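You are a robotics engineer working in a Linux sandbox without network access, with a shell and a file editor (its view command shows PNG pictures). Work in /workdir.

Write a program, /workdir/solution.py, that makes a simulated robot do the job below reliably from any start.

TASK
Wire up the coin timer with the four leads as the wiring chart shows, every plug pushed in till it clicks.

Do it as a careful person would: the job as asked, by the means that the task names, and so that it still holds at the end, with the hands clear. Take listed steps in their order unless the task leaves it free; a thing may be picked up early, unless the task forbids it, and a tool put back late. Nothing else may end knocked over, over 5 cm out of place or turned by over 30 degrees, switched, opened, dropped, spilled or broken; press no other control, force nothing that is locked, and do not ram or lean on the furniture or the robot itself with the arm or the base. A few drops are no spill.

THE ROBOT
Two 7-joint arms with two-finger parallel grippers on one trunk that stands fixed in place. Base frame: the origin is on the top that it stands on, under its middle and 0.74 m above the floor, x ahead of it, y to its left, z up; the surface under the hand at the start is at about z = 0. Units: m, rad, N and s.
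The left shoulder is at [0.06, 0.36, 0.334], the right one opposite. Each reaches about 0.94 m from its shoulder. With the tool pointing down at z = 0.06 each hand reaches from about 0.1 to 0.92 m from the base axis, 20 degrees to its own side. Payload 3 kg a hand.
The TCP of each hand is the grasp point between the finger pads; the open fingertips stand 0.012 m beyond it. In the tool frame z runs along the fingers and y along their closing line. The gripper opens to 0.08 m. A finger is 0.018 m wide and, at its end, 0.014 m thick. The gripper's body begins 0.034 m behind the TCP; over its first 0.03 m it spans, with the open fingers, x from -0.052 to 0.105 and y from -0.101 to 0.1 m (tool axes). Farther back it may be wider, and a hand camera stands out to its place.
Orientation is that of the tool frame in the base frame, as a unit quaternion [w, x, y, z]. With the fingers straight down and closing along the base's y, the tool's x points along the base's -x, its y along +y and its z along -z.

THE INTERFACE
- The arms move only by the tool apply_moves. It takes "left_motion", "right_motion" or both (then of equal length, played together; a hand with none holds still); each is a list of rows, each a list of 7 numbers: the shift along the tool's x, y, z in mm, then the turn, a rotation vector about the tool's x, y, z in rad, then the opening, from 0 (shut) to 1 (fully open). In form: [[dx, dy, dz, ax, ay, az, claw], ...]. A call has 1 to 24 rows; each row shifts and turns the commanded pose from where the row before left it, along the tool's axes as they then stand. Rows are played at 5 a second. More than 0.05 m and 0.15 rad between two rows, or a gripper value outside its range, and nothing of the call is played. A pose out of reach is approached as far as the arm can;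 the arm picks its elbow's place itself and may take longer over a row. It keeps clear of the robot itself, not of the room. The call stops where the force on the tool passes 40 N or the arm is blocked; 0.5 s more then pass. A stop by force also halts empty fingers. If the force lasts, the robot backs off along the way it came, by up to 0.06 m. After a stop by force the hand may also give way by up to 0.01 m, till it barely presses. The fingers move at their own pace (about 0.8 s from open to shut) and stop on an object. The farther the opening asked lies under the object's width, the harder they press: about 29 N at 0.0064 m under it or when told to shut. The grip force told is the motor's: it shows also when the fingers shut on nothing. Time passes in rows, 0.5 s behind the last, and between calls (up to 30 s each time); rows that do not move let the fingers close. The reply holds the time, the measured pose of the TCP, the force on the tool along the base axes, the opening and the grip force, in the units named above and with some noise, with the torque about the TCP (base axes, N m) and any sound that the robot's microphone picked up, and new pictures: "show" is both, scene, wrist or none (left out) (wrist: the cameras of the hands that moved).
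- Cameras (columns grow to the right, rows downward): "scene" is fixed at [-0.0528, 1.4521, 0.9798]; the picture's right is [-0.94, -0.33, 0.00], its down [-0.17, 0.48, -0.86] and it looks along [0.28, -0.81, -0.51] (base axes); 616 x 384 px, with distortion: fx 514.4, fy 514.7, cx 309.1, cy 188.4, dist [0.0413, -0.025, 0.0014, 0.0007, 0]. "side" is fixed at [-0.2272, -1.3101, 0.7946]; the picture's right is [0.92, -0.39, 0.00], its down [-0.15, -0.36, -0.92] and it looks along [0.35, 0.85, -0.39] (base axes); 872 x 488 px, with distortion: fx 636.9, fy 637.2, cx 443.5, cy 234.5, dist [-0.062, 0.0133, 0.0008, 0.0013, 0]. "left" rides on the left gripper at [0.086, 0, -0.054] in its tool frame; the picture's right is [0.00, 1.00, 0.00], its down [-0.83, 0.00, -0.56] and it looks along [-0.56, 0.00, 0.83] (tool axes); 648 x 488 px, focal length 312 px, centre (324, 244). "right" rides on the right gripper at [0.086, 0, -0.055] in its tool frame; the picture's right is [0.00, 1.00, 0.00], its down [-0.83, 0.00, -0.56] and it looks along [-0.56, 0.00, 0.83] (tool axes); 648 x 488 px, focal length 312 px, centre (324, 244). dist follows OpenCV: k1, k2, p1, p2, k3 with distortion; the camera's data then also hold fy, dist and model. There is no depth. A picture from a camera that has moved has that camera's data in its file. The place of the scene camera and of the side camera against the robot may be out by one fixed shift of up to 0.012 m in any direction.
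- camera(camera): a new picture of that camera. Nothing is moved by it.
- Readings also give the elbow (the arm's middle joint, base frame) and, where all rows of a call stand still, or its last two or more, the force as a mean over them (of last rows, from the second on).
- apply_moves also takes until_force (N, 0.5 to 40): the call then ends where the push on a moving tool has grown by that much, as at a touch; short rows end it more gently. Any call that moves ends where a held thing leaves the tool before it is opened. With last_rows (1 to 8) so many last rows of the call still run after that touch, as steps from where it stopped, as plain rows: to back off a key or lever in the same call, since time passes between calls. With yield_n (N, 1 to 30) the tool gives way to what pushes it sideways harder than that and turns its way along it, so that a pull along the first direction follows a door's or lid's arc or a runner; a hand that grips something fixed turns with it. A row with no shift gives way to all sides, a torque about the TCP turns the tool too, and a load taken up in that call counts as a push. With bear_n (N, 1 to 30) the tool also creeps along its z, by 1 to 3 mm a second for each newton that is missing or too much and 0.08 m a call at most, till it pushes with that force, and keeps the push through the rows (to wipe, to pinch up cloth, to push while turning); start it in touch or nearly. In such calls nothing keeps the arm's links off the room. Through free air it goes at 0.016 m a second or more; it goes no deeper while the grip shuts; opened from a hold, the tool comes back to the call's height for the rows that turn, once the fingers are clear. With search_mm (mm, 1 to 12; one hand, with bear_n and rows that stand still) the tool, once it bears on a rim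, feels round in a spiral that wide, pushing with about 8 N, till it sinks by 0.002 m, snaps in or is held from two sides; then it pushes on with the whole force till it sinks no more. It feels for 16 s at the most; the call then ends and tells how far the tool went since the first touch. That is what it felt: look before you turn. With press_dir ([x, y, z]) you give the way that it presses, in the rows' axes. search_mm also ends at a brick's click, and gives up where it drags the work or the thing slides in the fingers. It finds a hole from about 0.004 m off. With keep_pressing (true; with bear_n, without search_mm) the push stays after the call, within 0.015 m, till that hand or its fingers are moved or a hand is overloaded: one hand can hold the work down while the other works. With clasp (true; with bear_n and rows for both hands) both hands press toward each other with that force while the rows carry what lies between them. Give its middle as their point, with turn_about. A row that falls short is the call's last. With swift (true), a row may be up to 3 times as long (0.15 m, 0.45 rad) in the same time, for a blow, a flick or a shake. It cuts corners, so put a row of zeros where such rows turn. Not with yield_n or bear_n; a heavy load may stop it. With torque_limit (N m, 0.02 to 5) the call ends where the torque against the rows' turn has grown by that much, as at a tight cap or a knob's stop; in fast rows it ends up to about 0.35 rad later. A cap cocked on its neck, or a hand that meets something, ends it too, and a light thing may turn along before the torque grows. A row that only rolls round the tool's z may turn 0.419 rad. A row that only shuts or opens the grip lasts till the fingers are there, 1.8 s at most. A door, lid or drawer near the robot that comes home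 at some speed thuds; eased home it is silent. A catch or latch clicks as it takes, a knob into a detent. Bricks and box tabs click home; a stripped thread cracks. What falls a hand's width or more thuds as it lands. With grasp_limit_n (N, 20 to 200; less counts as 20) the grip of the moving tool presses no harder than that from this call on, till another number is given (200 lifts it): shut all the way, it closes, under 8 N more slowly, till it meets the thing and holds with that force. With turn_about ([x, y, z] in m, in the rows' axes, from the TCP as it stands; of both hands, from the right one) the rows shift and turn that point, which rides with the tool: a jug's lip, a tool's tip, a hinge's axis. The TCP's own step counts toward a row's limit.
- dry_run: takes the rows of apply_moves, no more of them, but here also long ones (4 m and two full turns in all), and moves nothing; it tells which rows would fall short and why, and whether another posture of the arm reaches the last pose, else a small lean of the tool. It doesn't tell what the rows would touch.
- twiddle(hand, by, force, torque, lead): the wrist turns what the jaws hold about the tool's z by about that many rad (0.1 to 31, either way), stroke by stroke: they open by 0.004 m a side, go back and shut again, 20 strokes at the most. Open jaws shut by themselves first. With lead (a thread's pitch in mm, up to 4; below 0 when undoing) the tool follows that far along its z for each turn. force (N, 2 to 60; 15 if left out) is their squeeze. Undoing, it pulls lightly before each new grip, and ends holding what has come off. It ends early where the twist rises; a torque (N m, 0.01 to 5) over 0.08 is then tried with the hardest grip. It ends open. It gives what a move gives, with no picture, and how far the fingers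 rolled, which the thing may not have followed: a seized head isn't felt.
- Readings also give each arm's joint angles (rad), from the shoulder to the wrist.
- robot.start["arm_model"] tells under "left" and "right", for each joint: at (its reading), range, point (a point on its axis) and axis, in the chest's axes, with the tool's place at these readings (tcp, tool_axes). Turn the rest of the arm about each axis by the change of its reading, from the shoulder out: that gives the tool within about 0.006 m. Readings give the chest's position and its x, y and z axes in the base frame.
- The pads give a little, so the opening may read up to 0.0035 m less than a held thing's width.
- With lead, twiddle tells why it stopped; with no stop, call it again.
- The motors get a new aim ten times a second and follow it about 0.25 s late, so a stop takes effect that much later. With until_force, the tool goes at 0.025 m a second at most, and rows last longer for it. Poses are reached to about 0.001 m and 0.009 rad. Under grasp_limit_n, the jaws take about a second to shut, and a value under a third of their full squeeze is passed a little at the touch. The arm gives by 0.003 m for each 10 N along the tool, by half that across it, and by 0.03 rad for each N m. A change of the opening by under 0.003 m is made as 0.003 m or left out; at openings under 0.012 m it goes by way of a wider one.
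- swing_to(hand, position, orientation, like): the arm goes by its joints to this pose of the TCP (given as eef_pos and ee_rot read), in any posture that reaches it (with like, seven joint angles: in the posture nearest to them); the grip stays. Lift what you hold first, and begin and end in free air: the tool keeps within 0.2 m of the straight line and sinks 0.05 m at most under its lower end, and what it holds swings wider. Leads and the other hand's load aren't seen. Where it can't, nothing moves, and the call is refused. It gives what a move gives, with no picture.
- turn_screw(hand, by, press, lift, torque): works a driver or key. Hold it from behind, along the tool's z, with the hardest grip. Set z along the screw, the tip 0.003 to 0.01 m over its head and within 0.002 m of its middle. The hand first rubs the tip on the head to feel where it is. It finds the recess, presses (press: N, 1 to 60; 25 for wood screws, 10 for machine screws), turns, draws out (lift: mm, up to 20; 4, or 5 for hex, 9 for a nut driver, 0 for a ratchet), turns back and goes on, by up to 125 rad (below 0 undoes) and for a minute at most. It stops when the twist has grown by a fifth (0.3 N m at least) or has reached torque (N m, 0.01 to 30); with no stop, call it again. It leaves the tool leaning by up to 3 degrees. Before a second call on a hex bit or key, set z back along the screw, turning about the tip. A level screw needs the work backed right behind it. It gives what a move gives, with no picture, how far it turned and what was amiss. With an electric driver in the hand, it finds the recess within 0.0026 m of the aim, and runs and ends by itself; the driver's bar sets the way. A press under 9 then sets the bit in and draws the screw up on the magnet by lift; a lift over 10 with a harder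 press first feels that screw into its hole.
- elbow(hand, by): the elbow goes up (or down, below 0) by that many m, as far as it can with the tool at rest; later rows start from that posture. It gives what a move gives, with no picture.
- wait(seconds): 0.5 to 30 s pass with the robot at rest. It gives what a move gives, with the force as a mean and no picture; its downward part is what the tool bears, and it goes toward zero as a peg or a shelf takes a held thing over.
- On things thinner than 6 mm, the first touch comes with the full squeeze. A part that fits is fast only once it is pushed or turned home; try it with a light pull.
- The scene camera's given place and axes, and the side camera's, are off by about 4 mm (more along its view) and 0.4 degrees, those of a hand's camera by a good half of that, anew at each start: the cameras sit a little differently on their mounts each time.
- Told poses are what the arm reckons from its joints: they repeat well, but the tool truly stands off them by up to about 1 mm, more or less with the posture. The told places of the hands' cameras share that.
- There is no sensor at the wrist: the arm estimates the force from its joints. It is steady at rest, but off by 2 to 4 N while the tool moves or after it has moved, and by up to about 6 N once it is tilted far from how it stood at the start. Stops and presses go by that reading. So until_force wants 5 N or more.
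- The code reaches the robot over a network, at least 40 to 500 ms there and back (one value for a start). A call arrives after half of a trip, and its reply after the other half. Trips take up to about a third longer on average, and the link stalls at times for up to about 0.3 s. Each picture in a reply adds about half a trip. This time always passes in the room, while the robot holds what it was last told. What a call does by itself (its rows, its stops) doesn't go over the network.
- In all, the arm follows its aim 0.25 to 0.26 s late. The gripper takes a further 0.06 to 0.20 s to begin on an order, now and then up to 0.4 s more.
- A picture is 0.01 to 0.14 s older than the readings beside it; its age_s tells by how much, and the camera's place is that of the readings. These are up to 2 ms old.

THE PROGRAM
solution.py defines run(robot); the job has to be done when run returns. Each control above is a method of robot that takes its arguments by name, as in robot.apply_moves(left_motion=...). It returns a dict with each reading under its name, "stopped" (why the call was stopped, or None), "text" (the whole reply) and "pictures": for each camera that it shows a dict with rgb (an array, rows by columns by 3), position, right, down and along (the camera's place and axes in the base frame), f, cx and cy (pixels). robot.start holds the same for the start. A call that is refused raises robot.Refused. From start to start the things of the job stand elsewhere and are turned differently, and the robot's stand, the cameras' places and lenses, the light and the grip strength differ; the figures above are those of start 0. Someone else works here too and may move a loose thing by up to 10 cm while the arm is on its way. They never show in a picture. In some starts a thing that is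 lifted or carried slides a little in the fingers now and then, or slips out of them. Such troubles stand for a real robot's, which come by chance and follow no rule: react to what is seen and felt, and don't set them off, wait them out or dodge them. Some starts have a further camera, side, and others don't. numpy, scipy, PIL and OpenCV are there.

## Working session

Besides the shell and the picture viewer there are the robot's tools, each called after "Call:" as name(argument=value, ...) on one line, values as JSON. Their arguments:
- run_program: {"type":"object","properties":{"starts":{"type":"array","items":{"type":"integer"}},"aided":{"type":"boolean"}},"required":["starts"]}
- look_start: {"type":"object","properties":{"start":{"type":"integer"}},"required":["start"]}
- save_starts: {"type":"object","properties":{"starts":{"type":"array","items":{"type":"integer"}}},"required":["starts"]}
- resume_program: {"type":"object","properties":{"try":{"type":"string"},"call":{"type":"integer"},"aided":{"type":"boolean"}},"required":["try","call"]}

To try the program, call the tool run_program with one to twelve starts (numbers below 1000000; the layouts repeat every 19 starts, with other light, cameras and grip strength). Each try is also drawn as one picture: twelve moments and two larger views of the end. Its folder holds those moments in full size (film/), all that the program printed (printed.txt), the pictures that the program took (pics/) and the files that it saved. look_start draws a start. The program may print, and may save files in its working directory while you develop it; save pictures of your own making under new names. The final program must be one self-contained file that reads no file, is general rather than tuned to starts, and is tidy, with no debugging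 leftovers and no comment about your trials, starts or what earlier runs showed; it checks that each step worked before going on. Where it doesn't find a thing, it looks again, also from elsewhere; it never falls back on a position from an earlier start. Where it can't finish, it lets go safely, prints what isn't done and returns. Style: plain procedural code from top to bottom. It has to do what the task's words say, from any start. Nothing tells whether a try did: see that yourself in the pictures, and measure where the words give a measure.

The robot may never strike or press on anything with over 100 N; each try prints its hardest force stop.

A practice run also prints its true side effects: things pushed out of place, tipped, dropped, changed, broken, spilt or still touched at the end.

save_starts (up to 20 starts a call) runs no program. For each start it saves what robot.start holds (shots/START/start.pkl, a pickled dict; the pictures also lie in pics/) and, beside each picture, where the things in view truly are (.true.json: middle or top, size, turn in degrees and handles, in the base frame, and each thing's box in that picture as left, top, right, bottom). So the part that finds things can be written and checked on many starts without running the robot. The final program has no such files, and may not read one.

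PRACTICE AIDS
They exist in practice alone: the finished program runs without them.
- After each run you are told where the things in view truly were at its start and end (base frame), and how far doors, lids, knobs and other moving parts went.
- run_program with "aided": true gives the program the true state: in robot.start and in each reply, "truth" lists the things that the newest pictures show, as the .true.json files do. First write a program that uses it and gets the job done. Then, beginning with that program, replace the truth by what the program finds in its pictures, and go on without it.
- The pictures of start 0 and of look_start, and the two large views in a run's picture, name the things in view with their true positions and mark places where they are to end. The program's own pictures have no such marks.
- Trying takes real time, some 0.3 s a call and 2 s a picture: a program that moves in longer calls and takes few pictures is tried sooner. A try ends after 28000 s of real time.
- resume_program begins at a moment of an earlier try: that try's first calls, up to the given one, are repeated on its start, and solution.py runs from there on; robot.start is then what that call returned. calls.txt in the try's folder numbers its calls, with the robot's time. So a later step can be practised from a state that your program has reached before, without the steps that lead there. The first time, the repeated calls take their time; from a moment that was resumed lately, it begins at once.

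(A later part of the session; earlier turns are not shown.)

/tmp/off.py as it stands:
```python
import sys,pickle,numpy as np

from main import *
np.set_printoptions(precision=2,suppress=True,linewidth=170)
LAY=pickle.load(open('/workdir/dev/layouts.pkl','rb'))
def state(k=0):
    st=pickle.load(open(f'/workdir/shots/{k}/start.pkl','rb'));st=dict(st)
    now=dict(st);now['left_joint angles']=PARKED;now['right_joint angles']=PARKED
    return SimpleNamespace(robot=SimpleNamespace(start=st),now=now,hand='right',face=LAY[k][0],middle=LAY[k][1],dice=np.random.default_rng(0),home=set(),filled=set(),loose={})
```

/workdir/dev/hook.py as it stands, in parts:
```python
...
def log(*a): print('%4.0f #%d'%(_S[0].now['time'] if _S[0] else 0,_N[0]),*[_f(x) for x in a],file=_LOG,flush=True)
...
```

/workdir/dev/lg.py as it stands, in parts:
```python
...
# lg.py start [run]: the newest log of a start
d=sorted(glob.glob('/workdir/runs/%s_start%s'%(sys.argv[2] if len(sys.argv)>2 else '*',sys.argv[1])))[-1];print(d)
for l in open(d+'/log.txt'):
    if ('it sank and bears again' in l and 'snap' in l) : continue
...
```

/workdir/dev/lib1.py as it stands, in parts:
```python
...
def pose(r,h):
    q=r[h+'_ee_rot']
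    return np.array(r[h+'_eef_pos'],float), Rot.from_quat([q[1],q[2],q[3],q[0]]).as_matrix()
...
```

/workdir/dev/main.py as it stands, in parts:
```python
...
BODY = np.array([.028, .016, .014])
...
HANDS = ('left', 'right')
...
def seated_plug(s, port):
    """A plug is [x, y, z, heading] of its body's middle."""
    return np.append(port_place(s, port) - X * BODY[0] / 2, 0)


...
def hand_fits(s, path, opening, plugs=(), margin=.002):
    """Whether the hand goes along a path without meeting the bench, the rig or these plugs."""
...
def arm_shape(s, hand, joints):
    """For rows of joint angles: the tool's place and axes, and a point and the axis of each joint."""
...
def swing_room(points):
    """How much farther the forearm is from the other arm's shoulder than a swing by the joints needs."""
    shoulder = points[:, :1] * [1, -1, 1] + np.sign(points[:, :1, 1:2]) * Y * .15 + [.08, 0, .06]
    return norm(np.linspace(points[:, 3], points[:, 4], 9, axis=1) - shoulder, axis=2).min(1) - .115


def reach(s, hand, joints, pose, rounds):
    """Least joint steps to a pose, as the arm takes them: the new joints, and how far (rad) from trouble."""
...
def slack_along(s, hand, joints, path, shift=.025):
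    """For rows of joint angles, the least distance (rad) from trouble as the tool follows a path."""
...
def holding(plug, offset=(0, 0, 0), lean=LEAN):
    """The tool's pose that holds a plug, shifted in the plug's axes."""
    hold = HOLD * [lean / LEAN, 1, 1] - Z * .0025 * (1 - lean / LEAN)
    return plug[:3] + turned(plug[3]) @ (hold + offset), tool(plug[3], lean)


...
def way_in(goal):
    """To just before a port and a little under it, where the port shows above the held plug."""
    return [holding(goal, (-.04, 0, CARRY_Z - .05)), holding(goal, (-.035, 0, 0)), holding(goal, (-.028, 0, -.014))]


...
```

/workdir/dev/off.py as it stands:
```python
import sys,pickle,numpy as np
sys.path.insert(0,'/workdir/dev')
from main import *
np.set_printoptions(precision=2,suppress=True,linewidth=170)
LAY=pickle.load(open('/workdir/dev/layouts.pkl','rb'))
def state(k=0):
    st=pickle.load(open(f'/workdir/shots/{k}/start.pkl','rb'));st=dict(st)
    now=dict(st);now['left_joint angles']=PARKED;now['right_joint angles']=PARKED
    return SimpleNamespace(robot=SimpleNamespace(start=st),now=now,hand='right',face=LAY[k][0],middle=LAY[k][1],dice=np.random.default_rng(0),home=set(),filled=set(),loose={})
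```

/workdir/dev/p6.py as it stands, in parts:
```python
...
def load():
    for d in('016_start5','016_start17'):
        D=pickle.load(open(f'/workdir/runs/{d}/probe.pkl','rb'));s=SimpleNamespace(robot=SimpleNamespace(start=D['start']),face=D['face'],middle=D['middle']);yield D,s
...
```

```bash
cd /workdir/dev; cat > lb.py <<'E'
import sys,glob,re
# lb.py START [RUN] [from call] [to call]: a brief log
d=sorted(glob.glob('/workdir/runs/%s_start%s'%(sys.argv[2] if len(sys.argv)>2 else '*',sys.argv[1])))[-1];print(d)
a,b=(int(sys.argv[3]) if len(sys.argv)>3 else 0),(int(sys.argv[4]) if len(sys.argv)>4 else 9999)
last={};out=[];L=open(d+'/log.txt').read().split('\n');odd=set()
for n,l in enumerate(L):
    m=re.match(r'\s*(\d+) #(\d+) +(.*)',l)
    if not m: continue
    c,x=int(m[2]),m[3]
    if x.startswith('SURVEY'):
        P={k:tuple(map(float,v.split())) for k,v in re.findall(r'(\w\w)\[([^]]*)\]',x)}
        ch=[k+'[%d %d %d]'%v for k,v in P.items() if k not in last or max(abs(v[0]-last[k][0]),abs(v[1]-last[k][1]),abs(v[2]-last[k][2]))>12 or (c>=a and not out)]
        last={k:(v if any(z.startswith(k) for z in ch) else last[k]) for k,v in P.items()}
        x='\n@%s h%s '%(x.split()[0][7:],x.split()[2])+' '.join(ch+re.findall(r'(?:open|MISSING):\w+',x))
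    elif x.startswith('odd'):
        o=[q for q in re.findall(r'\((\w) \[([^]]*)\] z(\d+) (\d+) (\d+)\)',x) if abs(int(q[3])-90)>9 or int(q[2])>10 or int(q[4])<=16]
        n_=[q for q in o if (q[0],int(q[1].split()[1])//15) not in odd];odd={(q[0],int(q[1].split()[1])//15) for q in o}
        if not n_: continue
        x='ODD '+' '.join('%s[%s]z%s t%s'%q[:4] for q in n_)
    elif x.startswith('plan'): x='P'+x.split()[1]+' '+''.join(x.split('|')[0].split()[2:])+'|'+' '.join(x.split('|')[1].split()[:2])
    elif x.startswith('pick'): x=re.sub(r' w 15[.\d]* err.*','',re.sub(r'\[[^]]*\]','',x,1) if 'None' not in x else x.split(' (')[0]).replace('sk0 ','')[5:]
    elif x.startswith('push True'): x='OK'
    elif x.startswith('!'):
        if 'FORCE  (' in x: x='!F'+x.split('row ')[1].split()[0]
        elif 'srch' in x: x='!srch'
        else: x=x[:70]
    elif x.startswith(('BODY','CABLE')): x=x[0]+re.sub(r' w [\d.]+','',x[x.index(' '):]).replace(' True','')
    if a<=c<=b: out.append(x)
print('; '.join(out))
E
python lb.py 19; python lb.py 21;  python lb.py 22
```

```text
/workdir/runs/019_start19
rig 436.5 89.5 [1.4 -1.0 -0.2] [-1.2 1.8 0.4]; 
@14 h0 rL[41 47 -6] rR[55 -73 -7] yL[79 -210 6] yR[64 -327 6] gL[80 306 11] gR[59 187 10] bL[64 -17 10] bR[41 -135 10]; P17.0 rL<brR<b|bR(150,-188) gR; bR l l30 sh ; B bR [150 -188 -21]; 
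@34 h0 bR[151 -190 -24]; P15.8 rL<brR<byL<ryL<bgL<r|bL(50,-112) rR(75,-25); bL l l10 sh ; B bL [50 -112 12]; 
@49 h0 bL[50 -113 -15]; P14.8 rL<brR<byL<ryL<bgL<r|rR(75,-25) gR; rR l l10 sh ; B rR [75 -25 -12]; 
@63 h0 rR[74 -27 -5]; P15.4 rL<byL<ryL<bgL<r|gR(100,100) gR; gR r l10 sh ; B gR [100 100 -12]; 
@82 h0 gR[102 103 -14]; P14.1 rL<byL<b|gR gL(50,-75); gR r l30 ; !F6; !srch; OK; 
@100 h1 gL[119 133 67]; P12.2 rL<grL<brR<gyL<bbL<g|gL(50,-75) rL(75,213); gL r l10 sh ; !F3; B gL [50 -75 12]; 
@115 h1 gL[50 -70 5]; P11.1 rL<byL<bbL<gbR<g|rL(75,213) rR; rL r l30 sh ; B rL [75 213 21]; 
@130 h1 rL[75 216 22] rR[72 -23 -24]; P9.9 rL<byL<bbL<gbR<g|rR gL; rR r l30 ; !F5; !srch; OK; 
@149 h2 ; P8.6 rL<byL<byR<rbL<gbR<g|gL bL; gL r l30 sh ; !F6; !srch; OK; 
@168 h3 ; P8.5 rL<byL<ryL<bbL<g|bL rL; bL r l30 ; !F5; !srch; OK; 
@187 h4 ; P10.4 rL<byL<b|rL yL(150,50); rL r l30 ; !F5; !srch; OK; 
@205 h5 ; P9.0 yL<b|yL(150,50) yR; yL r l10 sh ; !F3; B yL [150 50 30]; 
@220 h5 yL[150 52 44] yR[98 -254 -43] bR[147 -197 -37]; P6.4 yL<byR<b|yL(200,50) yR; yL r l10 sh ; !F3; B yL [200 50 30]; 
@234 h5 yL[199 53 50] yR[110 -235 -37]; P8.6 yR<b|yR(100,-112) yR; yR l l10 sh ; !F3; B yR [100 -112 -12]; 
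@255 h5 yR[99 -111 0]; P4.6 bR<y|yR yL; yR l l30 ; !F5; !srch; OK; 
@274 h6 ; P2.5 bR<y|yL bR; yL r l30 ; !F6; !srch; OK; 
@302 h7 ; P1.4 |bR; bR l l30 ; !F5; !srch; OK; 
@326 h8 ; 
@409 h8 ; END real 1.68e+03 cpu 59.1 
/workdir/runs/019_start21
rig 437.5 90.5 [0.6 0.2 0.6] [3.3 1.7 -6.2]; 
@14 h0 rL[113 119 -8] rR[113 -4 -12] yL[37 -128 -7] yR[50 -247 -7] gL[65 355 12] gR[40 237 12] bL[95 64 18] bR[59 -51 18]; P18.0 bL<r|rL(100,188) rR; rL r l10 sh ; !F3; B rL [100 188 12]; 
@27 h0 rL[98 190 14]; P16.4 bL<r|rR yL(200,62); rR r l30 ; !F4; !srch; OK; 
@45 h1 ; P17.1 gL<ybL<r|rL(75,150) yL(200,62); rL r l10 sh ; B rL [75 150 12]; 
@59 h1 rL[76 152 10]; P17.0 bL<r|rL(100,188) yL(200,62); rL r l10 sh ; B rL [100 188 12]; 
@72 h1 rL[100 190 15] bL[60 -51 18] MISSING:bR; ODD b[94 63 18]z7 t90; P64.2 bL<r|yL(50,125) bL; yL r l30 sh ; B yL [50 125 30]; 
@88 h1 yL[49 131 40] yR[55 -199 -59] MISSING:bR; P64.2 bL<rbL<y|bL yL; bL r l30 ; !F4; !srch; OK; 
@107 h2 MISSING:bR; P61.7 |yL(150,88) yR; yL r sk-12 l30 sh ; B yL [150 88 30]; 
@122 h2 yL[150 89 34] yR[61 -187 -39] MISSING:bR; P61.4 gR<y|yL(50,150) yR; yL r l10 sh ; B yL [50 150 30]; 
@137 h2 yL[49 152 28] yR[89 -146 -52] MISSING:bR; P61.1 gL<y|yR yL; yR r l30 ; !F7; !srch; OK; 
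@154 h3 MISSING:bR; P60.1 gL<y|yL gR; yL r l30 ; !F6; !srch; OK; 
@173 h4 MISSING:bR; P67.0 gL<y|gL(100,312) gR; C gL r [100 312 12] None; swing failed left [-0.0,-0.1,-1.1,1.9,0.0,1.4,-0.8] [1.3,0.2,-1.7,2.6,-2.7,-0.5,-3.5]; B gL [100 312 12] None; P68.0 gL<y|gR(150,-50) gR; gR r l30 sh ; !F3; B gR [150 -50 -30]; 
@195 h4 gL[106 259 49] gR[150 -50 -36] MISSING:bR; P58.6 rL<g|rL(75,225) gL(50,25); rL r l10 sh ; B rL [75 225 12]; 
@210 h4 rL[74 227 15] bR[96 64 20]; P15.1 rL<gbR<rbR<ybR<g|bR(75,-200) rL(75,213); !F3; C bR r [75 -200 -12]; ! swing   heard: pop (-1.3 1.5 1.1); 
@223 h2 rL[95 173 40] yR[95 162 -168] gL[110 -79 -128] gR[200 30 129] bL[33 119 -173] bR[71 111 14]; ODD b[54 39 -55]z278 t11 b[29 -25 -51]z118 t33; P34.2 rL<ygL<ygR<ybL<rbL<ybL<gbR<rbR<ybR<g|bR(50,0) rL(100,213); bR r l10 sh None w 25.5; B bR [50 0 -12] False; 
@231 h2 bL[65 116 6] bR[26 120 -180] open:yR; ODD g[198 29 131]z11 t85 b[66 63 -52]z271 t8 b[101 58 -44]z95 t9; ! apply   heard: pop (-0.5 -1.4 -1.5); laydown; PULLOUT yR True; 
@244 h2 yR[50 -3 -2] gL[127 -81 -126] bL[182 49 112] bR[120 -32 28]; ODD b[120 -32 26]z11 t73 y[50 -4 -3]z11 t89; P26.0 rL<yrL<byR<bgL<ygR<ybL<gbR<g|gR(100,-162) bL(125,88); C gR r [100 -162 -12] None; gR r sk24 l0 sh None w 33; B gR [100 -162 -12] False; 
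@255 h2 ; ODD g[127 -82 -127]z7 t90; P27.1 rL<yrL<byR<bgL<ygR<ybL<gbR<g|gR(100,-162) bL(125,88); C gR r [100 -162 -12] None; gR r sk24 l0 sh None w 33; B gR [100 -162 -12] False; 
@269 h2 ; P29.5 rL<yrL<byR<bgL<ygR<ybL<gbR<g|gR(100,-162) bL(125,88); C gR r [100 -162 -12] None; gR r sk24 l0 sh None w 33; B gR [100 -162 -12] False; 
@283 h2 ; P32.4 rL<yrL<byR<bgL<ygR<ybL<gbR<g|yR(125,88) gL(125,213); C yR r [125 88 -12] None; yR r l10 sh ; B yR [125 88 -12]; 
@300 h2 yR[90 85 -2]; ODD b[125 -27 29]z11 t74 y[90 83 2]z12 t73; P32.8 rL<yrL<byR<bgR<ybL<gbR<g|yR(125,88) gL(125,213); C yR r [125 88 -12] False; ! swing   heard: thud (-1.5 0.8 1.1); 
@311 h2 yR[51 50 -21] bL[181 68 109] bR[122 -17 20]; ODD y[52 49 -18]z15 t61; P33.3 rL<yrL<bgR<ybL<ybL<gbR<g|gR(100,-162) rL(100,213); C gR r [100 -162 -12] None; gR r sk24 l0 sh ; B gR [100 -162 -12]; 
@327 h2 gL[189 -69 147] gR[96 -152 1] bR[126 -26 52]; P21.4 rL<yrL<bgL<bgR<bbL<y|gR rL(100,213); !F8; gR r l30 ; !F4; !srch; OK; 
@351 h3 ; P20.1 rL<yrL<bgL<bbL<y|rL(50,213) rL; C rL r [50 213 12] None; hangs [91 171 16]; hangs [91 171 16]; hangs [91 171 16]; hangs [91 171 16]; hangs [91 171 16]; hangs [91 171 16]; hangs [97 179 64]; hangs [97 179 64]; hangs [97 179 64]; hangs [97 179 64]; hangs [97 179 64]; hangs [97 179 64]; B rL [50 213 12] None; P20.3 rL<yrL<bgL<bbL<y|yR(200,-12) rL(100,213); C yR r [200 -12 -30] None; hangs [45 53 0]; hangs [45 53 0]; hangs [45 53 0]; hangs [45 53 0]; hangs [45 53 0]; hangs [45 53 0]; hangs [49 44 -48]; hangs [49 44 -48]; hangs [49 44 -48]; hangs [49 44 -48]; hangs [49 44 -48]; hangs [49 44 -48]; B yR [200 -12 -30] None; P20.6 rL<yrL<bgL<bbL<y|bR(100,-88) rL(100,213); C bR r [100 -88 -12] False; 
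@360 h3 ; P24.3 rL<yrL<bgL<bbL<y|rL(50,213) yR(200,0); C rL r [50 213 12] None; hangs [91 172 16]; hangs [91 172 16]; hangs [91 172 16]; hangs [91 172 16]; hangs [91 172 16]; hangs [91 172 16]; hangs [97 179 64]; hangs [97 179 64]; hangs [97 179 64]; hangs [97 179 64]; hangs [97 179 64]; hangs [97 179 64]; B rL [50 213 12] None; P24.4 rL<yrL<bgL<bbL<y|yR(200,-12) rL(50,213); C yR r [200 -12 -30] None; hangs [46 54 1]; hangs [46 54 1]; hangs [46 54 1]; hangs [46 54 1]; hangs [46 54 1]; hangs [46 54 1]; hangs [49 44 -47]; hangs [49 44 -47]; hangs [49 44 -47]; hangs [49 44 -47]; hangs [49 44 -47]; hangs [49 44 -47]; B yR [200 -12 -30] None; P24.9 rL<yrL<bgL<bbL<y|bR(100,-88) rL(75,238); bR r sk24 l10 sh ; B bR [100 -88 -12]; 
@375 h3 bR[107 -84 -16]; P23.4 rL<yrL<bgL<bbL<y|rL(50,213) rL; C rL r [50 213 12] None; hangs [91 172 16]; hangs [91 172 16]; hangs [91 172 16]; hangs [91 172 16]; hangs [91 172 16]; hangs [91 172 16]; hangs [97 179 64]; hangs [97 179 64]; hangs [97 179 64]; hangs [97 179 64]; hangs [97 179 64]; hangs [97 179 64]; B rL [50 213 12] None; P24.4 rL<yrL<bgL<bbL<y|yR(75,-38) rL(50,213); C yR r [75 -38 -22] None; hangs [45 53 0]; hangs [45 53 0]; hangs [45 53 0]; hangs [45 53 0]; hangs [45 53 0]; hangs [45 53 0]; hangs [49 44 -48]; hangs [49 44 -48]; hangs [49 44 -48]; hangs [49 44 -48]; hangs [49 44 -48]; hangs [49 44 -48]; B yR [75 -38 -22] None; P24.4 rL<yrL<bgL<bbL<y|bR(50,-75) rL(75,238); bR r l10 sh ; !F3; B bR [50 -75 -12]; 
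@390 h3 bR[50 -75 -9]; P25.2 rL<yrL<bgL<bbL<y|rL(50,213) yR(200,0); C rL r [50 213 12] None; hangs [90 172 16]; hangs [90 172 16]; hangs [90 172 16]; hangs [90 172 16]; hangs [90 172 16]; hangs [90 172 16]; hangs [97 179 64]; hangs [97 179 64]; hangs [97 179 64]; hangs [97 179 64]; hangs [97 179 64]; hangs [97 179 64]; B rL [50 213 12] None; P25.3 rL<yrL<bgL<bbL<y|yR(200,-12) rL(50,213); C yR r [200 -12 -30] None; hangs [45 53 0]; hangs [45 53 0]; hangs [45 53 0]; hangs [45 53 0]; hangs [45 53 0]; hangs [45 53 0]; hangs [50 44 -48]; hangs [50 44 -48]; hangs [50 44 -48]; hangs [50 44 -48]; hangs [50 44 -48]; hangs [50 44 -48]; B yR [200 -12 -30] None; P26.2 rL<yrL<bgL<bbL<y|bR(100,-88) rL(75,238); bR r l10 sh ; B bR [100 -88 -12]; END real 2.09e+03 cpu 92.5 
/workdir/runs/019_start22
rig 439.0 90.0 [2.0 0.9 0.4] [6.6 2.3 -1.4]; 
@14 h0 rL[101 141 2] rR[99 20 0] yL[62 -90 -25] yR[101 -207 -24] gL[89 202 16] gR[58 86 14] bL[61 -18 10] bR[33 -137 12]; P17.3 gL<rgR<rbL<rbL<ybR<y|rL yL(175,25); rL r l30 ; !F5; !srch; OK; 
@31 h1 rR[95 29 -43]; P15.9 gL<rgR<rbL<rbL<ybR<y|bR yL(175,25); bR r l30 ; OK; 
@56 h2 ; P15.9 yL<rgL<rgR<rbL<rbL<y|gL(50,163) rR(100,188); gL r l10 sh ; B gL [50 163 12]; 
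@74 h2 gL[48 163 3]; P12.0 gL<rgR<rbL<rbL<y|rR(100,188) yL(175,25); rR r l10 sh ; B rR [100 188 -12]; 
@90 h2 rR[97 188 -9]; P11.6 bL<rbL<y|yL(175,25) bL; yL r l10 sh ; B yL [175 25 30]; 
@104 h2 yL[173 25 31] bL[60 -20 40]; P11.8 yR<bbL<r|gR(150,-50) rR(50,75); gR r l10 sh ; !F3; B gR [150 -50 -30]; 
@119 h2 gR[148 -50 -32]; P11.0 yL<gyR<bbL<rbL<g|rR(50,75) bL(100,-88); rR r l10 sh ; B rR [50 75 -12]; 
@133 h2 rR[46 75 -20]; P11.1 yL<gyR<bgL<rbL<rbL<g|rR(100,75) bL(75,-62); rR r l30 sh ; !F3; B rR [100 75 -30]; 
@147 h2 rR[96 75 -31]; P10.4 yL<gyR<bgL<rbL<rbL<g|bL(75,-62) gL; bL r l30 sh ; B bL [75 -62 24]; 
@167 h2 bL[70 -63 30]; P9.6 yL<gyR<bgL<rbL<r|bL(100,-100) gL; bL r l10 sh ; !F3; B bL [100 -100 21]; 
@184 h2 bL[94 -100 24]; P9.2 yL<gyR<bgL<rbL<r|gL gR; gL r l30 ; !F7; !srch; OK; 
@207 h3 rR[60 40 -25]; P11.2 yL<gyR<bbL<r|rR(100,138) gR; C rR r [100 138 -12] None; hangs [55 43 -1]; hangs [55 43 -1]; hangs [55 43 -1]; hangs [55 43 -1]; hangs [55 43 -1]; hangs [55 43 -1]; hangs [59 34 -49]; hangs [59 34 -49]; hangs [59 34 -49]; hangs [59 34 -49]; hangs [59 34 -49]; hangs [59 34 -49]; B rR [100 138 -12] None; P11.7 yL<gyR<bbL<r|gR rR(100,75); gR r l30 ; !F6; !srch; OK; 
@226 h4 rR[90 -13 -48] yL[139 -18 19]; ODD r[91 -13 -47]z10 t79; P18.6 yL<gyR<bbL<rbL<g|rR(100,75) yL(175,50); C rR r [100 75 -30]; 
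@242 h4 rR[99 75 -30]; P13.9 yL<gyR<bbL<rbL<g|rR yL(175,50); rR r l30 ; OK; 
@262 h5 ; P13.1 yL<gyR<bbL<rbL<g|yL(175,50) bL(75,-100); C yL r [175 50 30]; 
@276 h5 yL[173 47 31]; P6.5 yR<bbL<rbL<g|yR bL(75,-100); yR r l30 ; !F6; !srch; OK; 
@297 h6 bL[65 -69 11]; P3.0 bL<rbL<g|yL bL; yL r l30 ; !F5; !srch; OK; 
@316 h7 bL[76 22 30]; P7.8 bL<rbL<g|bL; hangs [71 20 6]; hangs [76 28 54]; CONNECT bL None; P7.8 bL<rbL<g|bL(100,-188) bL; !F9; !F9; C bL r [100 -188 12]; ! apply  row 8 (right hand): the force on the tool passed its limit at; 
@330 h6 yR[31 -45 4] bL[123 -3 48]; ODD y[19 157 12]z43 t87; P6.7 yR<gyR<bbL<rbL<g|bL(75,-88) yR; C bL r [75 -88 13]; 
@344 h6 bL[162 -32 97]; ODD b[165 -29 81]z16 t62; P8.9 yR<bbL<rbL<g|bL(75,-88) yR; C bL r [75 -88 13] False; 
@353 h6 ; P9.9 yR<bbL<rbL<g|bL(75,-88) yR; C bL r [75 -88 13] False; 
@362 h6 ; P11.6 yR<bbL<rbL<g|bL(75,-88) yR; C bL r [75 -88 13] False; 
@375 h6 ; P14.2 yR<bbL<rbL<g|bL(75,-88) yR; !F7; C bL l [75 -88 13] False; 
@391 h6 bL[170 -41 116]; ODD b[168 -39 77]z17 t50; P17.3 yR<gbL<rbL<ybL<g|yR bL(100,-62); yR l sk-12 l30 ; !F4; !srch; OK; 
@410 h7 bL[142 -19 90]; ODD b[142 -20 91]z11 t69; P16.7 bL<rbL<g|bL(50,-75) bL; C bL l [50 -75 12]; ! swing   heard: thud (-0.4 -0.4 0.8); 
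@424 h7 bL[212 -57 102]; ODD b[211 -57 77]z8 t90 b[17 -264 -2]z42 t89; P3.0 bL<r|bL(75,-88) bL; bL r l10 sh  w 13.3 err [0.6 -1.2 -1.0] 25; B bL [75 -88 13]; END real 2.14e+03 cpu 61 /workdir/dev/lb.py:21: DeprecationWarning: 'count' is passed as positional argument
  elif x.startswith('pick'): x=re.sub(r' w 15[.\d]* err.*','',re.sub(r'\[[^]]*\]','',x,1) if 'None' not in x else x.split(' (')[0]).replace('sk0 ','')[5:]
/workdir/dev/lb.py:21: DeprecationWarning: 'count' is passed as positional argument
  elif x.startswith('pick'): x=re.sub(r' w 15[.\d]* err.*','',re.sub(r'\[[^]]*\]','',x,1) if 'None' not in x else x.split(' (')[0]).replace('sk0 ','')[5:]
/workdir/dev/lb.py:21: DeprecationWarning: 'count' is passed as positional argument
  elif x.startswith('pick'): x=re.sub(r' w 15[.\d]* err.*','',re.sub(r'\[[^]]*\]','',x,1) if 'None' not in x else x.split(' (')[0]).replace('sk0 ','')[5:]
```

```bash
cd /workdir/dev; sed -i "s/,x,1) if/,x,count=1) if/; s/    if a<=c<=b: out.append(x)/    if x.startswith('hangs') or x.endswith('None'):\n        x='hangs' if x[0]=='h' else x.split(' [')[0]+' No'\n        if x in out[-2:]: continue\n    if a<=c<=b: out.append(x)/" lb.py; sed -i "s/x='P'+x.split()\[1\]+' '+''.join(x.split('|')\[0\].split()\[2:\])+'|'+/x='P'+x.split()[1]+' '+/" lb.py; for k in 24 27 31 36; do python lb.py $k | sed 's/!srch; OK/ok/; s/!F[4-7]; ok/ok/'; done
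```

```text
/workdir/runs/019_start24
rig 440.0 141.5 [2.7 -0.3 -4.6] [0.5 1.5 -3.0]; 
@14 h0 rL[46 178 -25] rR[96 68 -25] yL[131 -103 38] yR[54 -195 37] gL[102 341 8] gR[88 221 10] bL[26 84 -32] bR[93 -17 -33]; P21.2 rL yL; swing failed left [-0.0,-0.1,-1.1,1.9,0.0,1.4,-0.8] [1.2,-0.3,-1.0,2.7,2.5,-0.3,-2.8]; swing failed left [-0.0,-0.1,-1.1,1.9,0.0,1.4,-0.8] [-1.8,0.4,2.1,2.8,2.2,-0.3,-2.4]; CONNECT rL None No; P21.1 yL(125,-50) bR(75,-150); yL r l10 sh ; B yL [125 -50 12]; 
@33 h0 yL[124 -47 18] yR[54 -190 12]; P19.2 rL gR(50,187); swing failed left [-0.0,-0.1,-1.1,1.9,0.0,1.4,-0.8] [1.2,-0.3,-1.0,2.7,2.6,-0.3,-2.9]; swing failed left [-0.0,-0.1,-1.1,1.9,0.0,1.4,-0.8] [-1.9,0.3,2.1,2.7,2.5,-0.3,-2.8]; swing failed left [-0.0,-0.1,-1.1,1.9,0.0,1.4,-0.8] [1.4,-0.5,-1.1,2.8,2.0,-0.4,-2.2]; swing failed left [-0.0,-0.1,-1.1,1.9,0.0,1.4,-0.8] [0.3,-0.1,-0.1,2.7,2.7,-0.3,-2.5]; CONNECT rL None No; P22.3 rR(75,25) bR(75,-150); rR r l10 sh ; B rR [75 25 -12]; 
@55 h0 rR[73 27 -24]; P19.4 rL(100,175) bR(75,-150); rL r l30 sh ; !F3; B rL [100 175 12]; 
@69 h0 rL[97 178 10]; P19.0 bR(75,-150) bL; bR r sk-12 l30 sh None w 29; B bR [75 -150 -30] False; 
@82 h0 ; P20.0 bR(75,-150) bL; !F7; C bR r [75 -150 -30]; 
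@96 h0 rR[96 15 4] bL[27 78 6] bR[74 -149 -32]; P17.3 bL yR(175,-250); bL r l30 ; ok; 
@115 h1 rL[98 176 23] rR[68 3 14]; P15.7 yR(175,-250) bR; yR r l10 sh ; ! apply  row 9 (right hand): the held thing left the tool  (-0.2 2.5 -; laydown; B yR [175 -250 -18]; 
@129 h1 yR[93 -213 0]; P15.7 yR(175,-250) bR; yR l l10 sh  w 14.7 err [-7.3 -1.1 7.7] 1; !F3; B yR [175 -250 -18]; 
@149 h1 yR[167 -253 -20]; P16.0 bR(50,-225) rR; bR l l10 sh ; B bR [50 -225 -12]; 
@164 h1 rL[102 167 42] rR[74 -36 21] yL[123 -65 13] bR[49 -224 -25]; P20.1 bR rR; bR l l30 ; ok; 
@183 h2 rR[72 -101 -10] yL[121 -96 -2]; ODD r[76 -98 -9]z10 t78; P30.4 rL(50,150) gR(75,100); rL r l10 sh ; B rL [50 150 23]; 
@202 h2 rL[49 152 24] rR[83 -117 -32]; ODD r[85 -117 -35]z10 t76; P31.7 rL(100,150) rR(125,50); rL r l30 sh ; B rL [100 150 30]; 
@216 h2 rL[99 153 31]; P29.2 yL(100,-25) yL(100,50); C yL r [100 -25 12]; 
@230 h2 yL[97 -28 6] yR[166 -247 -42]; P21.0 rR(50,75) gR(100,100); C rR r [50 75 -12]; 
@243 h2 rL[101 156 12] rR[56 93 32] yL[109 -12 -38] yR[190 -170 -58]; P19.0 yL(50,-25) gR(175,-75); yL r l10 sh ; !F3; B yL [50 -25 12]; 
@256 h2 rL[101 154 26] rR[61 78 42] yL[50 -23 -12]; P17.2 gR(100,113) rR; gR r l10 sh ; !F3; B gR [100 113 -15]; 
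@270 h2 gL[100 339 21] gR[102 115 -16]; P17.6 rR gR; rR r l30 ; OK; 
@292 h3 ; P18.7 yL(100,-25) gR(75,113); yL r l30 sh ; B yL [100 -25 12]; 
@306 h3 yL[84 -28 -24]; P22.0 gR(50,25) yL(100,-25); !F7; gR r l10 sh None w 26.2; B gR [50 25 -30] False; 
@316 h3 ; P23.3 gR(50,25) yL(100,-25); !dry rt: row 6, 7, 8, 9 (row 6: the arm would meet the robot's body; s; !dry rt: row 6, 7, 8, 9 (row 6: the arm would meet the robot's body; s; C gR r No; !F7; gR r l10 sh None w 26.2; B gR [50 25 -30] False; 
@331 h3 ; P25.2 gR(50,25) yL(100,-25); !F7; gR r l10 sh None w 26.2; B gR [50 25 -30] False; 
@340 h3 ; P22.6 gR(50,25) yR(100,-125); !dry rt: row 6, 7, 8, 9 (row 6: the arm would meet the robot's body; s; C gR r No; gR r sk-12 l10 sh ; B gR [50 25 -30]; 
@355 h3 gL[103 309 62] gR[51 28 -5]; ODD g[53 26 -5]z9 t79; P17.8 gR(175,-38) rL(100,150); gR r l10 sh ; B gR [175 -38 -30]; 
@369 h3 gL[118 260 43] gR[175 -35 -36]; P13.9 rL(50,150) yL(175,50); rL r l10 sh ; B rL [50 150 12]; 
@383 h3 rL[49 152 12]; P14.0 rL(100,150) gL(100,200); rL r l10 sh ; !F3; B rL [100 150 12]; 
@396 h3 rL[83 162 14]; P16.7 rL(50,150) yL(175,50); rL r l10 sh ; !F3; B rL [50 150 12]; END real 1.79e+03 cpu 100 
/workdir/runs/019_start27
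rig 438.5 190.0 [-2.0 0.3 2.2] [2.5 -1.4 -4.8]; 
@14 h0 rL[46 34 -2] rR[52 -86 -3] yL[149 -77 2] yR[142 -198 0] gL[57 312 5] gR[47 192 5] bL[55 -50 4] bR[46 -169 4]; P23.0 rL(50,150) rR(75,75); rL r l10 sh ; B rL [50 150 19]; 
@26 h0 rL[49 151 26]; P22.8 rR bR; CONNECT rR None No; P22.0 yR(75,-213) rR; yR r l10 sh ; !F3; B yR [75 -213 -12]; 
@40 h0 yR[73 -212 -6]; P22.2 rR(75,75) bL(50,-100); !F7; rR r l10 sh None w 26.1; B rR [75 75 -12] False; 
@50 h0 ; P23.0 rR bL(50,-100); CONNECT rR None No; P22.6 rR(75,75) rL(50,150); !dry rt: row 11 (row 11: the arm would meet the robot's body; short by; !dry rt: row 11 (row 11: the arm would meet the robot's body; short by; !dry rt: row 10, 11 (row 10: the arm would meet the other arm; short b; !dry rt: row 11, 12, 13, 14 (row 11: the arm would meet the robot's bo; !dry rt: row 11 (row 11: the arm would meet the robot's body; short by; !dry rt: row 11 (row 11: the arm would meet the robot's body; short by; !dry rt: row 11, 12, 13, 14 (row 11: the arm would meet the robot's bo; !dry rt: row 10, 11 (row 10: the arm would meet the other arm; short b; !dry rt: row 11, 12, 13, 14, 15 (row 11: the arm would meet the robot'; !dry rt: row 11, 12, 13, 14, 15 (row 11: the arm would meet the other ; C rR r No; !F7; rR r l10 sh None w 26.1; B rR [75 75 -12] False; 
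@92 h0 ; P25.3 rR(75,75) rL(50,150); !F7; rR r l10 sh None w 26.2; B rR [75 75 -12] False; 
@103 h0 ; P25.4 gR(75,75) rL; !F8; gR r l10 sh  w 14.9 err [1.5 0.6 -0.0] 1; !F3; B gR [75 75 -26]; 
@120 h0 gR[74 76 -25]; P19.9 rL rR; CONNECT rL None No; P20.0 bL rL; CONNECT bL None No; P20.1 gL(100,200) rL; B gL No; swing failed left [-0.0,-0.1,-1.1,1.9,0.0,1.4,-0.8] [0.7,-0.2,-0.9,2.7,2.4,-0.4,-2.0]; !dry t: row 10, 11, 12 (row 10: the arm would meet the robot's body; s; !dry t: row 10, 11, 12, 13, 14 (row 10: the arm would meet the robot's; C gL l No; P22.2 bR gL(100,200); swing failed left [0.0,-0.1,-0.3,2.7,2.7,-0.4,-2.3] [2.5,0.5,-1.4,2.6,0.5,0.3,0.7]; bR l l30 ; ok; 
@151 h1 yL[139 -84 28] yR[76 -214 7]; P21.3 rL bL(75,-100); swing failed left [-1.8,0.6,2.3,2.3,-0.1,1.7,0.7] [0.2,-0.1,0.1,2.7,2.7,-0.3,-2.4]; CONNECT rL None No; P21.6 gL(100,162) rL; B gL No; swing failed left [-1.8,0.6,2.3,2.3,-0.1,1.7,0.7] [0.3,-0.1,-0.6,2.7,2.7,-0.4,-2.3]; swing failed left [-1.8,0.6,2.3,2.3,-0.1,1.7,0.7] [0.4,-0.1,-0.6,2.7,2.6,-0.4,-2.1]; C gL l No; P19.7 rL(50,113) gL(75,162); rL r l30 sh ; B rL [50 113 12]; 
@173 h1 rL[48 114 12] gL[55 309 21]; P19.6 gL(75,162) gR(200,-62); swing failed left [-0.0,-0.1,-1.1,1.9,-0.0,1.4,-0.8] [0.7,-0.2,-1.1,2.7,2.7,-0.3,-2.9]; swing failed left [-0.0,-0.1,-1.1,1.9,-0.0,1.4,-0.8] [0.8,-0.3,-1.1,2.7,2.5,-0.3,-2.7]; swing failed left [-0.0,-0.1,-1.1,1.9,-0.0,1.4,-0.8] [1.7,0.2,-2.2,2.7,-2.7,-0.3,-3.5]; B gL No; C gL l [75 162 12]; ! apply   left hand out of reach, approached as far as the arm can: ro; move short [-0.1 -0.4 -83.9] 0.00746; 
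@203 h1 gL[76 162 7] gR[85 69 9]; P16.5 gR(200,-62) rL; gR r l10 sh ; !F3; B gR [200 -62 -30]; 
@226 h1 gR[198 -64 -47]; P15.2 rL gL; swing failed left [0.0,-0.1,-1.1,1.9,-0.0,1.4,-0.8] [0.1,-0.1,0.3,2.7,2.7,-0.3,-2.4]; CONNECT rL None No; P16.1 rL(100,88) rL; rL r l10 sh ; B rL [100 88 12]; 
@246 h1 rL[100 89 12]; P15.1 rL gL; CONNECT rL None No; P15.8 gL rL; gL r l30 ; OK; 
@267 h2 ; P21.4 rL(50,88) rL; C rL r No; rL r l10 sh ; B rL [50 88 12]; 
@280 h2 rL[50 90 12] gR[197 -77 -60]; P19.4 rL rR; CONNECT rL None No; P19.8 yR(50,-162) rL; swing failed left [0.9,-0.1,-0.4,2.7,2.5,-0.3,-2.3] [2.5,0.6,-1.4,2.5,0.9,0.7,0.5]; yR l l10 sh ; B yR [50 -162 -12]; 
@304 h2 yR[51 -162 20]; P19.5 rL yR(75,-162); CONNECT rL None No; P21.9 yR(100,-162) rL; yR l l10 sh ; B yR [100 -162 -12]; 
@319 h2 yR[97 -164 10]; P20.7 rL yR(75,-162); CONNECT rL None No; P23.6 bL(100,-125) rL; !F7; bL l l10 sh None w 26.1; B bL [100 -125 12] False; 
@330 h2 ; P20.6 rL yR(75,-162); CONNECT rL None No; P20.9 yR(50,-162) rL; yR l l10 sh ; B yR [50 -162 -12]; 
@345 h2 yL[134 -96 11] yR[52 -164 7] bL[55 -48 17]; P24.5 rL(100,113) rL; rL r l10 sh ; B rL [100 113 17]; 
@364 h2 rL[99 115 22]; P20.9 rL rR; CONNECT rL None No; P21.2 yR(100,-200) rL; yR r l10 sh ; B yR [100 -200 -12]; 
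@378 h2 yR[100 -201 -1]; P21.9 rL yR(100,-200); CONNECT rL None No; P24.7 bL(50,-125) rL; C bL r No; bL r l10 sh ; !F2; laydown; !F3; ! apply  row 3 (right hand): the force on the tool passed its limit at; B bL [50 -125 12]; 
@401 h2 rL[98 110 48] rR[118 -184 -24] yL[117 -141 8] bL[73 -162 -2]; P23.3 gR(50,-125) rL(75,-50); swing failed left [-0.8,0.3,1.9,2.7,2.6,-0.5,-2.6] [0.0,-0.1,-1.2,1.9,0.0,1.4,-0.8]; !refused swing_to it found no way there; nothing moved; swing failed left [0.5,0.1,1.2,0.8,2.0,-0.5,-1.9] [0.0,-0.1,-1.2,1.9,0.0,1.4,-0.8]; gR r sk12 l10 sh ; B gR [50 -125 -12]; 
@437 h2 rL[100 61 46] yR[100 -204 12] gR[52 -124 -12]; P27.2 gR(125,-50) rL(100,63); gR r l10 sh ; B gR [125 -50 -12]; 
@452 h2 rL[100 63 27] gR[126 -51 -10]; P22.4 gR(50,-125) rL; gR r l10 sh ; B gR [50 -125 -12]; 
@467 h2 rL[98 58 40] gR[48 -125 -14]; P26.7 bL(100,-75) rL(100,75); C bL r No; bL r l10 sh ; B bL [100 -75 30]; 
@482 h2 bL[99 -74 32]; P22.3 rL(75,-25) rL; !F3; C rL r [75 -25 12]; 
@495 h2 rL[93 7 36] rR[113 -173 11]; P23.3 yR(50,-213) rL(75,-25); !F7; yR r l10 sh None w 25.6; B yR [50 -213 -12] False; END real 2.1e+03 cpu 158 
/workdir/runs/019_start31
rig 438.0 140.5 [3.1 3.1 -0.6] [1.2 -2.6 -2.6]; 
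@14 h0 rL[72 42 -12] rR[98 -75 -16] yL[175 -195 8] yR[155 -313 8] gL[121 328 38] gR[48 233 38] bL[59 -26 -12] bR[84 -143 -12]; P25.0 gR(100,100) bL; gR r sk-12 l30 sh ; !F3; B gR [100 100 -12]; 
@27 h0 gR[102 102 -11]; P20.3 yL(175,25) bR; yL r l10 sh ; B yL [175 25 30]; 
@41 h0 yL[174 27 36] yR[159 -284 -53]; P20.2 bR gR; !refused swing_to it found no way there; nothing moved; swing failed left [0.7,-0.1,-0.5,2.1,-0.1,0.8,-0.8] [2.1,-0.1,-1.2,2.7,-0.9,0.3,1.5]; bR l l30 ; ok; 
@71 h1 bL[55 -34 27]; P18.6 gR gL(100,0); gR r l30 None w 25.9; CONNECT gR False; ! apply   right hand out of reach, approached as far as the arm can: r; move short [4.3 -0.0 -118.3] 0; 
@89 h1 ; P20.1 gR(50,-162) bL(50,-112); C gR r [50 -162 -30]; 
@102 h1 gL[136 157 71] gR[50 -164 -32]; P17.9 gL(100,0) yL(200,25); gL r l10 sh ; B gL [100 0 12]; 
@116 h1 gL[102 1 11] gR[51 -163 -18]; P17.4 yL(200,25) bL(50,-112); yL r l10 sh ; B yL [200 25 30]; 
@129 h1 yL[200 27 36]; P16.4 rL(100,150) bL(50,-112); rL r l10 sh ; !F3; B rL [100 150 15]; 
@142 h1 rL[99 152 23]; P13.6 bL(50,-112) yL(200,25); bL r l10 sh ; B bL [50 -112 12]; 
@156 h1 gR[63 -163 0] bL[52 -112 11]; P14.3 rR bL(50,-75); rR r l30 ; ok; 
@175 h2 yL[167 35 50] gL[63 26 2] gR[67 -160 -14]; P10.7 bL rL; bL r l30 ; ok; 
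@194 h3 ; P10.5 rL gL(150,-50); CONNECT rL None No; P10.9 rL(50,150) gL(150,-50); rL r l10 sh ; B rL [50 150 12]; 
@208 h3 rL[52 151 18]; P9.8 rL gL(150,-50); swing failed left [-0.0,-0.1,-1.1,1.9,0.0,1.4,-0.8] [0.4,-0.1,0.0,2.7,2.7,-0.3,-2.5]; CONNECT rL None No; P10.8 rL(50,200) gL(150,-50); rL r l10 sh ; B rL [50 200 12]; 
@229 h3 rL[50 202 26] yL[160 65 50]; P8.4 gR rL; gR r l30 ; ok; 
@247 h4 MISSING:gL; P63.2 rL yL(100,-38); rL l sk-24 l30 ; OK; 
@272 h5 yL[148 109 56] yR[160 -262 -66] gL[93 111 46]; P15.6 gL(50,25) yL(200,13); !F7; C gL r [50 25 12]; ! swing   heard: thud (-1.4 -0.6 -0.4); 
@290 h5 yL[126 89 52] gL[79 10 -2]; ODD g[79 10 -3]z10 t77 y[125 86 47]z17 t100; P12.5 gL yR(100,-38); gL r l30 ; ih None true [0.0 -0.5 2.9] 77 -1 w 15.2; laydown; 
@308 h5 gL[153 -43 0]; ODD g[153 -44 1]z11 t88; P14.3 gL yL(100,-38); gL r l30 None w 25.5; CONNECT gL False; 
@321 h5 ; P15.3 gL(50,25) gL; C gL r [50 25 12]; 
@335 h5 gL[50 23 11]; P12.6 gL yR(100,-38); gL r l30 ; ih None true [-0.2 0.5 0.8] 81 0 w 15.2; laydown; 
@353 h5 gL[98 25 12]; ODD g[97 23 12]z10 t75; P12.5 gL yR(100,-38); gL r l30 ; ih None true [-2.3 -0.3 3.5] 74 2 w 15.2; laydown; 
@372 h5 gL[54 25 2]; P12.5 gL yR(100,-38); gL r l30 ; ih None true [-0.2 -0.1 2.0] 77 0 w 15.2; laydown; 
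@391 h5 gL[99 24 12]; P12.5 gL yR(100,-38); gL r l30 ; ih None true [-1.3 -0.4 4.0] 74 0 w 15.2; laydown; 
@410 h5 gL[52 25 2]; P12.5 gL yR(100,-38); gL r l30 None w 26.3; CONNECT gL False; 
@420 h5 ; P13.6 gL(50,-25) gL; C gL r [50 -25 12] False; 
@431 h5 gL[-6 -119 -126]; ODD g[76 30 48]z371 t93; P16.1 gL(50,-25) gL; B gL No; C gL r No; P16.2 yR(100,-38) yR; ! swing   heard: pop (1.2 -1.5 0.3); ! swing   heard: thud, thud, thud (1.4 -0.7 1.6); swing failed left [-0.0,-0.1,-1.1,1.9,0.0,1.4,-0.8] [-0.3,1.1,1.5,2.4,-1.3,1.1,0.8]; yR r l10 sh ; !F3; B yR [100 -38 -12]; END real 2.12e+03 cpu 78.2 
/workdir/runs/019_start36
rig 390.0 39.0 [2.8 -0.2 1.4] [2.7 0.1 -0.6]; 
@14 h0 rL[50 142 11] rR[68 21 14] yL[85 -239 -39] yR[157 -335 -38] gL[158 210 16] gR[126 95 12] bL[76 -47 -36] bR[143 -146 -37]; P17.2 bR(50,-200) gR(75,-100); bR l l10 sh ; B bR [50 -200 -12]; 
@33 h0 bR[55 -197 -32]; P17.9 bL gR(100,-125); swing failed right [-0.1,-0.1,-1.1,1.9,0.0,1.4,-0.8] [2.6,0.3,-1.5,2.6,-0.0,0.6,1.8]; bL r l30 ; OK; 
@58 h1 rR[24 -54 1] gR[120 89 31] bR[67 -184 -26]; ODD r[27 -52 -2]z11 t70; P23.3 rL rR(50,125); rL r l30 ; OK; 
@80 h2 rR[23 -60 -36] gR[83 118 20] bR[76 -168 -52]; P22.8 rR(50,75) yL(75,-213); C rR r [50 75 -12]; 
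@93 h2 rR[79 23 -26] gL[164 228 48] gR[141 152 2] bR[114 -106 -51]; ODD g[164 228 105]z8 t90 g[141 149 97]z13 t73; P17.7 yL(75,75) yR; yL l l10 sh ; B yL [75 75 30]; 
@113 h2 yL[74 74 30] yR[147 -259 -72]; P14.7 yL(75,125) bR(75,-200); yL r l10 sh ; B yL [75 125 30]; 
@134 h2 yL[74 123 32] yR[144 -208 -72]; P15.2 yL(100,100) yR; yL r l10 sh ; !F3; B yL [100 100 30]; 
@149 h2 yL[98 100 30]; P13.7 yL(50,100) bR(100,-225); yL r l10 sh ; B yL [50 100 30]; 
@164 h2 yL[48 98 8] yR[143 -183 -72]; P14.4 bR(50,-225) bR; bR l l10 sh ; B bR [50 -225 -12]; 
@184 h2 rR[141 -53 -74] yL[50 95 22] bR[55 -224 -38]; P21.0 bR rR(75,50); bR l sk24 l30 ; OK; 
@205 h3 ; P26.5 rR(100,38) gR(50,-12); C rR l [100 38 -30]; ! apply   left hand out of reach, approached as far as the arm can: ro; move short [-0.3 -0.1 -116.1] 0.002; 
@218 h3 rR[99 39 -28] yL[64 105 7] yR[151 -153 -63]; P26.7 gR(50,-12) yL(175,50); C gR r [50 -12 -12] False; 
@233 h3 gR[126 129 48]; P20.3 yR(50,-125) yR; C yR l [50 -125 -13]; 
@252 h3 yL[62 103 24] yR[51 -124 -7]; ODD y[53 -122 -10]z9 t80; P12.6 gR(50,-162) gL(100,-25); C gR l No; gR r l10 sh ; !F3; B gR [50 -162 -30]; 
@274 h3 rR[72 14 -41] gL[196 148 91] gR[48 -163 -12]; P11.5 yL(100,163) rR; yL r l30 sh ; B yL [100 163 30]; 
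@289 h3 yL[96 160 40]; ODD y[55 -119 -22]z9 t77; P10.3 rR gR(100,-150); rR r l30 ; ok; 
@308 h4 yL[85 160 53] yR[51 -123 -20]; ODD y[88 161 55]z9 t80; P7.7 gR(100,-150) yR; gR r l10 sh ; B gR [100 -150 -30]; 
@323 h4 gL[197 147 73] gR[103 -151 -29]; P4.7 yR yL; yR r l30 ; !F6; !srch; push False [-5.3 2.8 13.7] ih (-3.15 2.1) true [-2.9 0.3 2.5] 79 1 port [0.0 0.5 -1.8] 0.474 F [-4.5 1.4 -1.4]; after [-4.7 -0.9 -0.1] 65 -3; push False [4.9 -0.4 -0.6] ih (-4.15 2.36) true [-5.1 -0.1 -0.4] 66 -1 port [0.0 0.8 -1.8] 0.214 F [-5.7 2.6 1.1]; after [-12.9 0.1 -2.5] 33 0; laydown; !F2; !F2; !F2; 
@367 h4 yL[89 162 28] yR[97 9 12]; P4.7 yR yL; yR r l30 ; ok; 
@390 h5 ; P3.7 yL gL; yL r sk12 l30 ; ok; 
@409 h6 ; P2.7 gL gR; gL r l30 ; ok; 
@431 h7 ; P1.0 gR; gR l l30 None w 25.7; CONNECT gR False; 
@446 h7 ; P2.0 gR(75,-200) gR; !F3; C gR l [75 -200 -30]; 
@460 h7 gR[71 -187 -22]; P1.0 gR; gR l l30 None w 25.7; CONNECT gR False; 
@469 h7 ; P2.1 gR(50,-125) gR; C gR l [50 -125 -12]; 
@482 h7 gR[49 -126 -9]; P4.8 gR(50,-213) gR; C gR l [50 -213 -30]; END real 2.24e+03 cpu 69.4 
```

```bash
cd /workdir/dev; cp main.py main_v5.py; cp hook.py hook_v5.py; cat > q1.py <<'E'
from off import *
def rolled(pose,goal,roll):
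    R=Rotation.from_euler('x',roll,degrees=True).as_matrix();return goal[:3]+R@(pose[0]-goal[:3]),R@pose[1]
def best(s,path,hand):
    seeds=s.dice.uniform([-1.5,-1,-2,1,-2.8,-.5,-3.6],[2.8,1.5,2.5,3,2.8,2,2],(300,7))
    first,sl=reach(s,hand,seeds,path[0],25);first=first[(sl>.16)&(swing_room(arm_shape(s,hand,first)[2])>0)&(first[:,3]<2.87)]
    if not len(first): return 0,None
    v=slack_along(s,hand,first,path);return max(v.max(),0),first[v.argmax()]
if __name__=='__main__':
  for k in (0,5,8,10,17):
    s=state(k)
    for port in ('POWER SUPPLY','COIN ACCEPTOR','LID LOCK','WATER VALVE'):
        g=seated_plug(s,port);o=[]
        for hand in HANDS:
            o.append(hand[0]+':')
            for roll in ((-40,-30,-20,-10,0,10,20,30,40) if port[0] in 'PW' else (0,)):
                path=[rolled(p,g,roll) for p in way_in(g)[:2]+[holding(g)]]
                o.append('%.2f'%best(s,path,hand)[0]+('' if hand_fits(s,path,BODY[1]) else '*'))
        print(k,port[:5],*o)
E
OMP_NUM_THREADS=1 python q1.py; python -c "
import pickle;m=pickle.load(open('/workdir/shots/0/start.pkl','rb'))['arm_model']['right'];print(m['range'],m['at'],m['point'],m['tcp'])"
```

```text
0 POWER l: 0.21 0.21 0.21 0.21 0.21 0.21 0.21 0.21 0.21 r: 0.00 0.00 0.00 0.22 0.22 0.22 0.22 0.22 0.22
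0 COIN  l: 0.21 r: 0.22
0 LID L l: 0.21 r: 0.22
0 WATER l: 0.21 0.21 0.21 0.21 0.21 0.21* 0.00* 0.00* 0.00* r: 0.22 0.22 0.22 0.22 0.22 0.22* 0.00* 0.00* 0.00*
5 POWER l: 0.22 0.22 0.22 0.22 0.22 0.17 0.22 0.22 0.22 r: 0.00 0.00 0.00 0.00 0.09 0.22 0.22 0.22 0.22
5 COIN  l: 0.22 r: 0.22
5 LID L l: 0.22 r: 0.22
5 WATER l: 0.22 0.22 0.22 0.22 0.22 0.22* 0.00* 0.00* 0.00* r: 0.22 0.22 0.22 0.22 0.22 0.22* 0.00* 0.00* 0.00*
8 POWER l: 0.22 0.22 0.22 0.22 0.22 0.22 0.21 0.22 0.22 r: 0.00 0.00 0.00 0.00 0.00 0.00 0.10 0.07 0.12
8 COIN  l: 0.19 r: 0.22
8 LID L l: 0.22 r: 0.22
8 WATER l: 0.22 0.22 0.22 0.22 0.22 0.22* 0.00* 0.00* 0.00* r: 0.22 0.22 0.22 0.22 0.22 0.22* 0.00* 0.00* 0.00*
10 POWER l: 0.21 0.21 0.17 0.20 0.21 0.21 0.21 0.21 0.21 r: 0.00 0.00 0.21 0.21 0.21 0.21 0.21 0.21 0.21
10 COIN  l: 0.21 r: 0.21
10 LID L l: 0.21 r: 0.21
10 WATER l: 0.21 0.21 0.21 0.21 0.21 0.21* 0.00* 0.00* 0.00* r: 0.21 0.21 0.21 0.21 0.21 0.21* 0.00* 0.00* 0.00*
17 POWER l: 0.00 0.00 0.00 0.00 0.00 0.00 0.22 0.22 0.21 r: 0.00 0.00 0.21 0.21 0.21 0.21 0.21 0.21 0.21
17 COIN  l: 0.22 r: 0.21
17 LID L l: 0.22 r: 0.21
17 WATER l: 0.22 0.22 0.22 0.22 0.22 0.22* 0.00* 0.00* 0.00* r: 0.21 0.20 0.21 0.21 0.21 0.00* 0.00* 0.00* 0.00*
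[[-2.86234, 2.86234], [-1.72788, 1.72788], [-2.86234, 2.86234], [0.10472, 3.03687], [-2.86234, 2.86234], [-0.57596, 3.12414], [-3.64774, 2.07694]] [0.29234, 0.20089, 0.07802, 1.64654, -0.01606, 1.29434, 0.37367] [[0.06, -0.36, 0.0], [0.06, -0.36, 0.0], [0.1204, -0.3418, 0.3097], [0.1957, -0.3124, 0.2933], [0.5611, -0.1708, 0.268], [0.5611, -0.1708, 0.268], [0.6431, -0.1386, 0.1611]] [0.6432, -0.1386, 0.0611]
```

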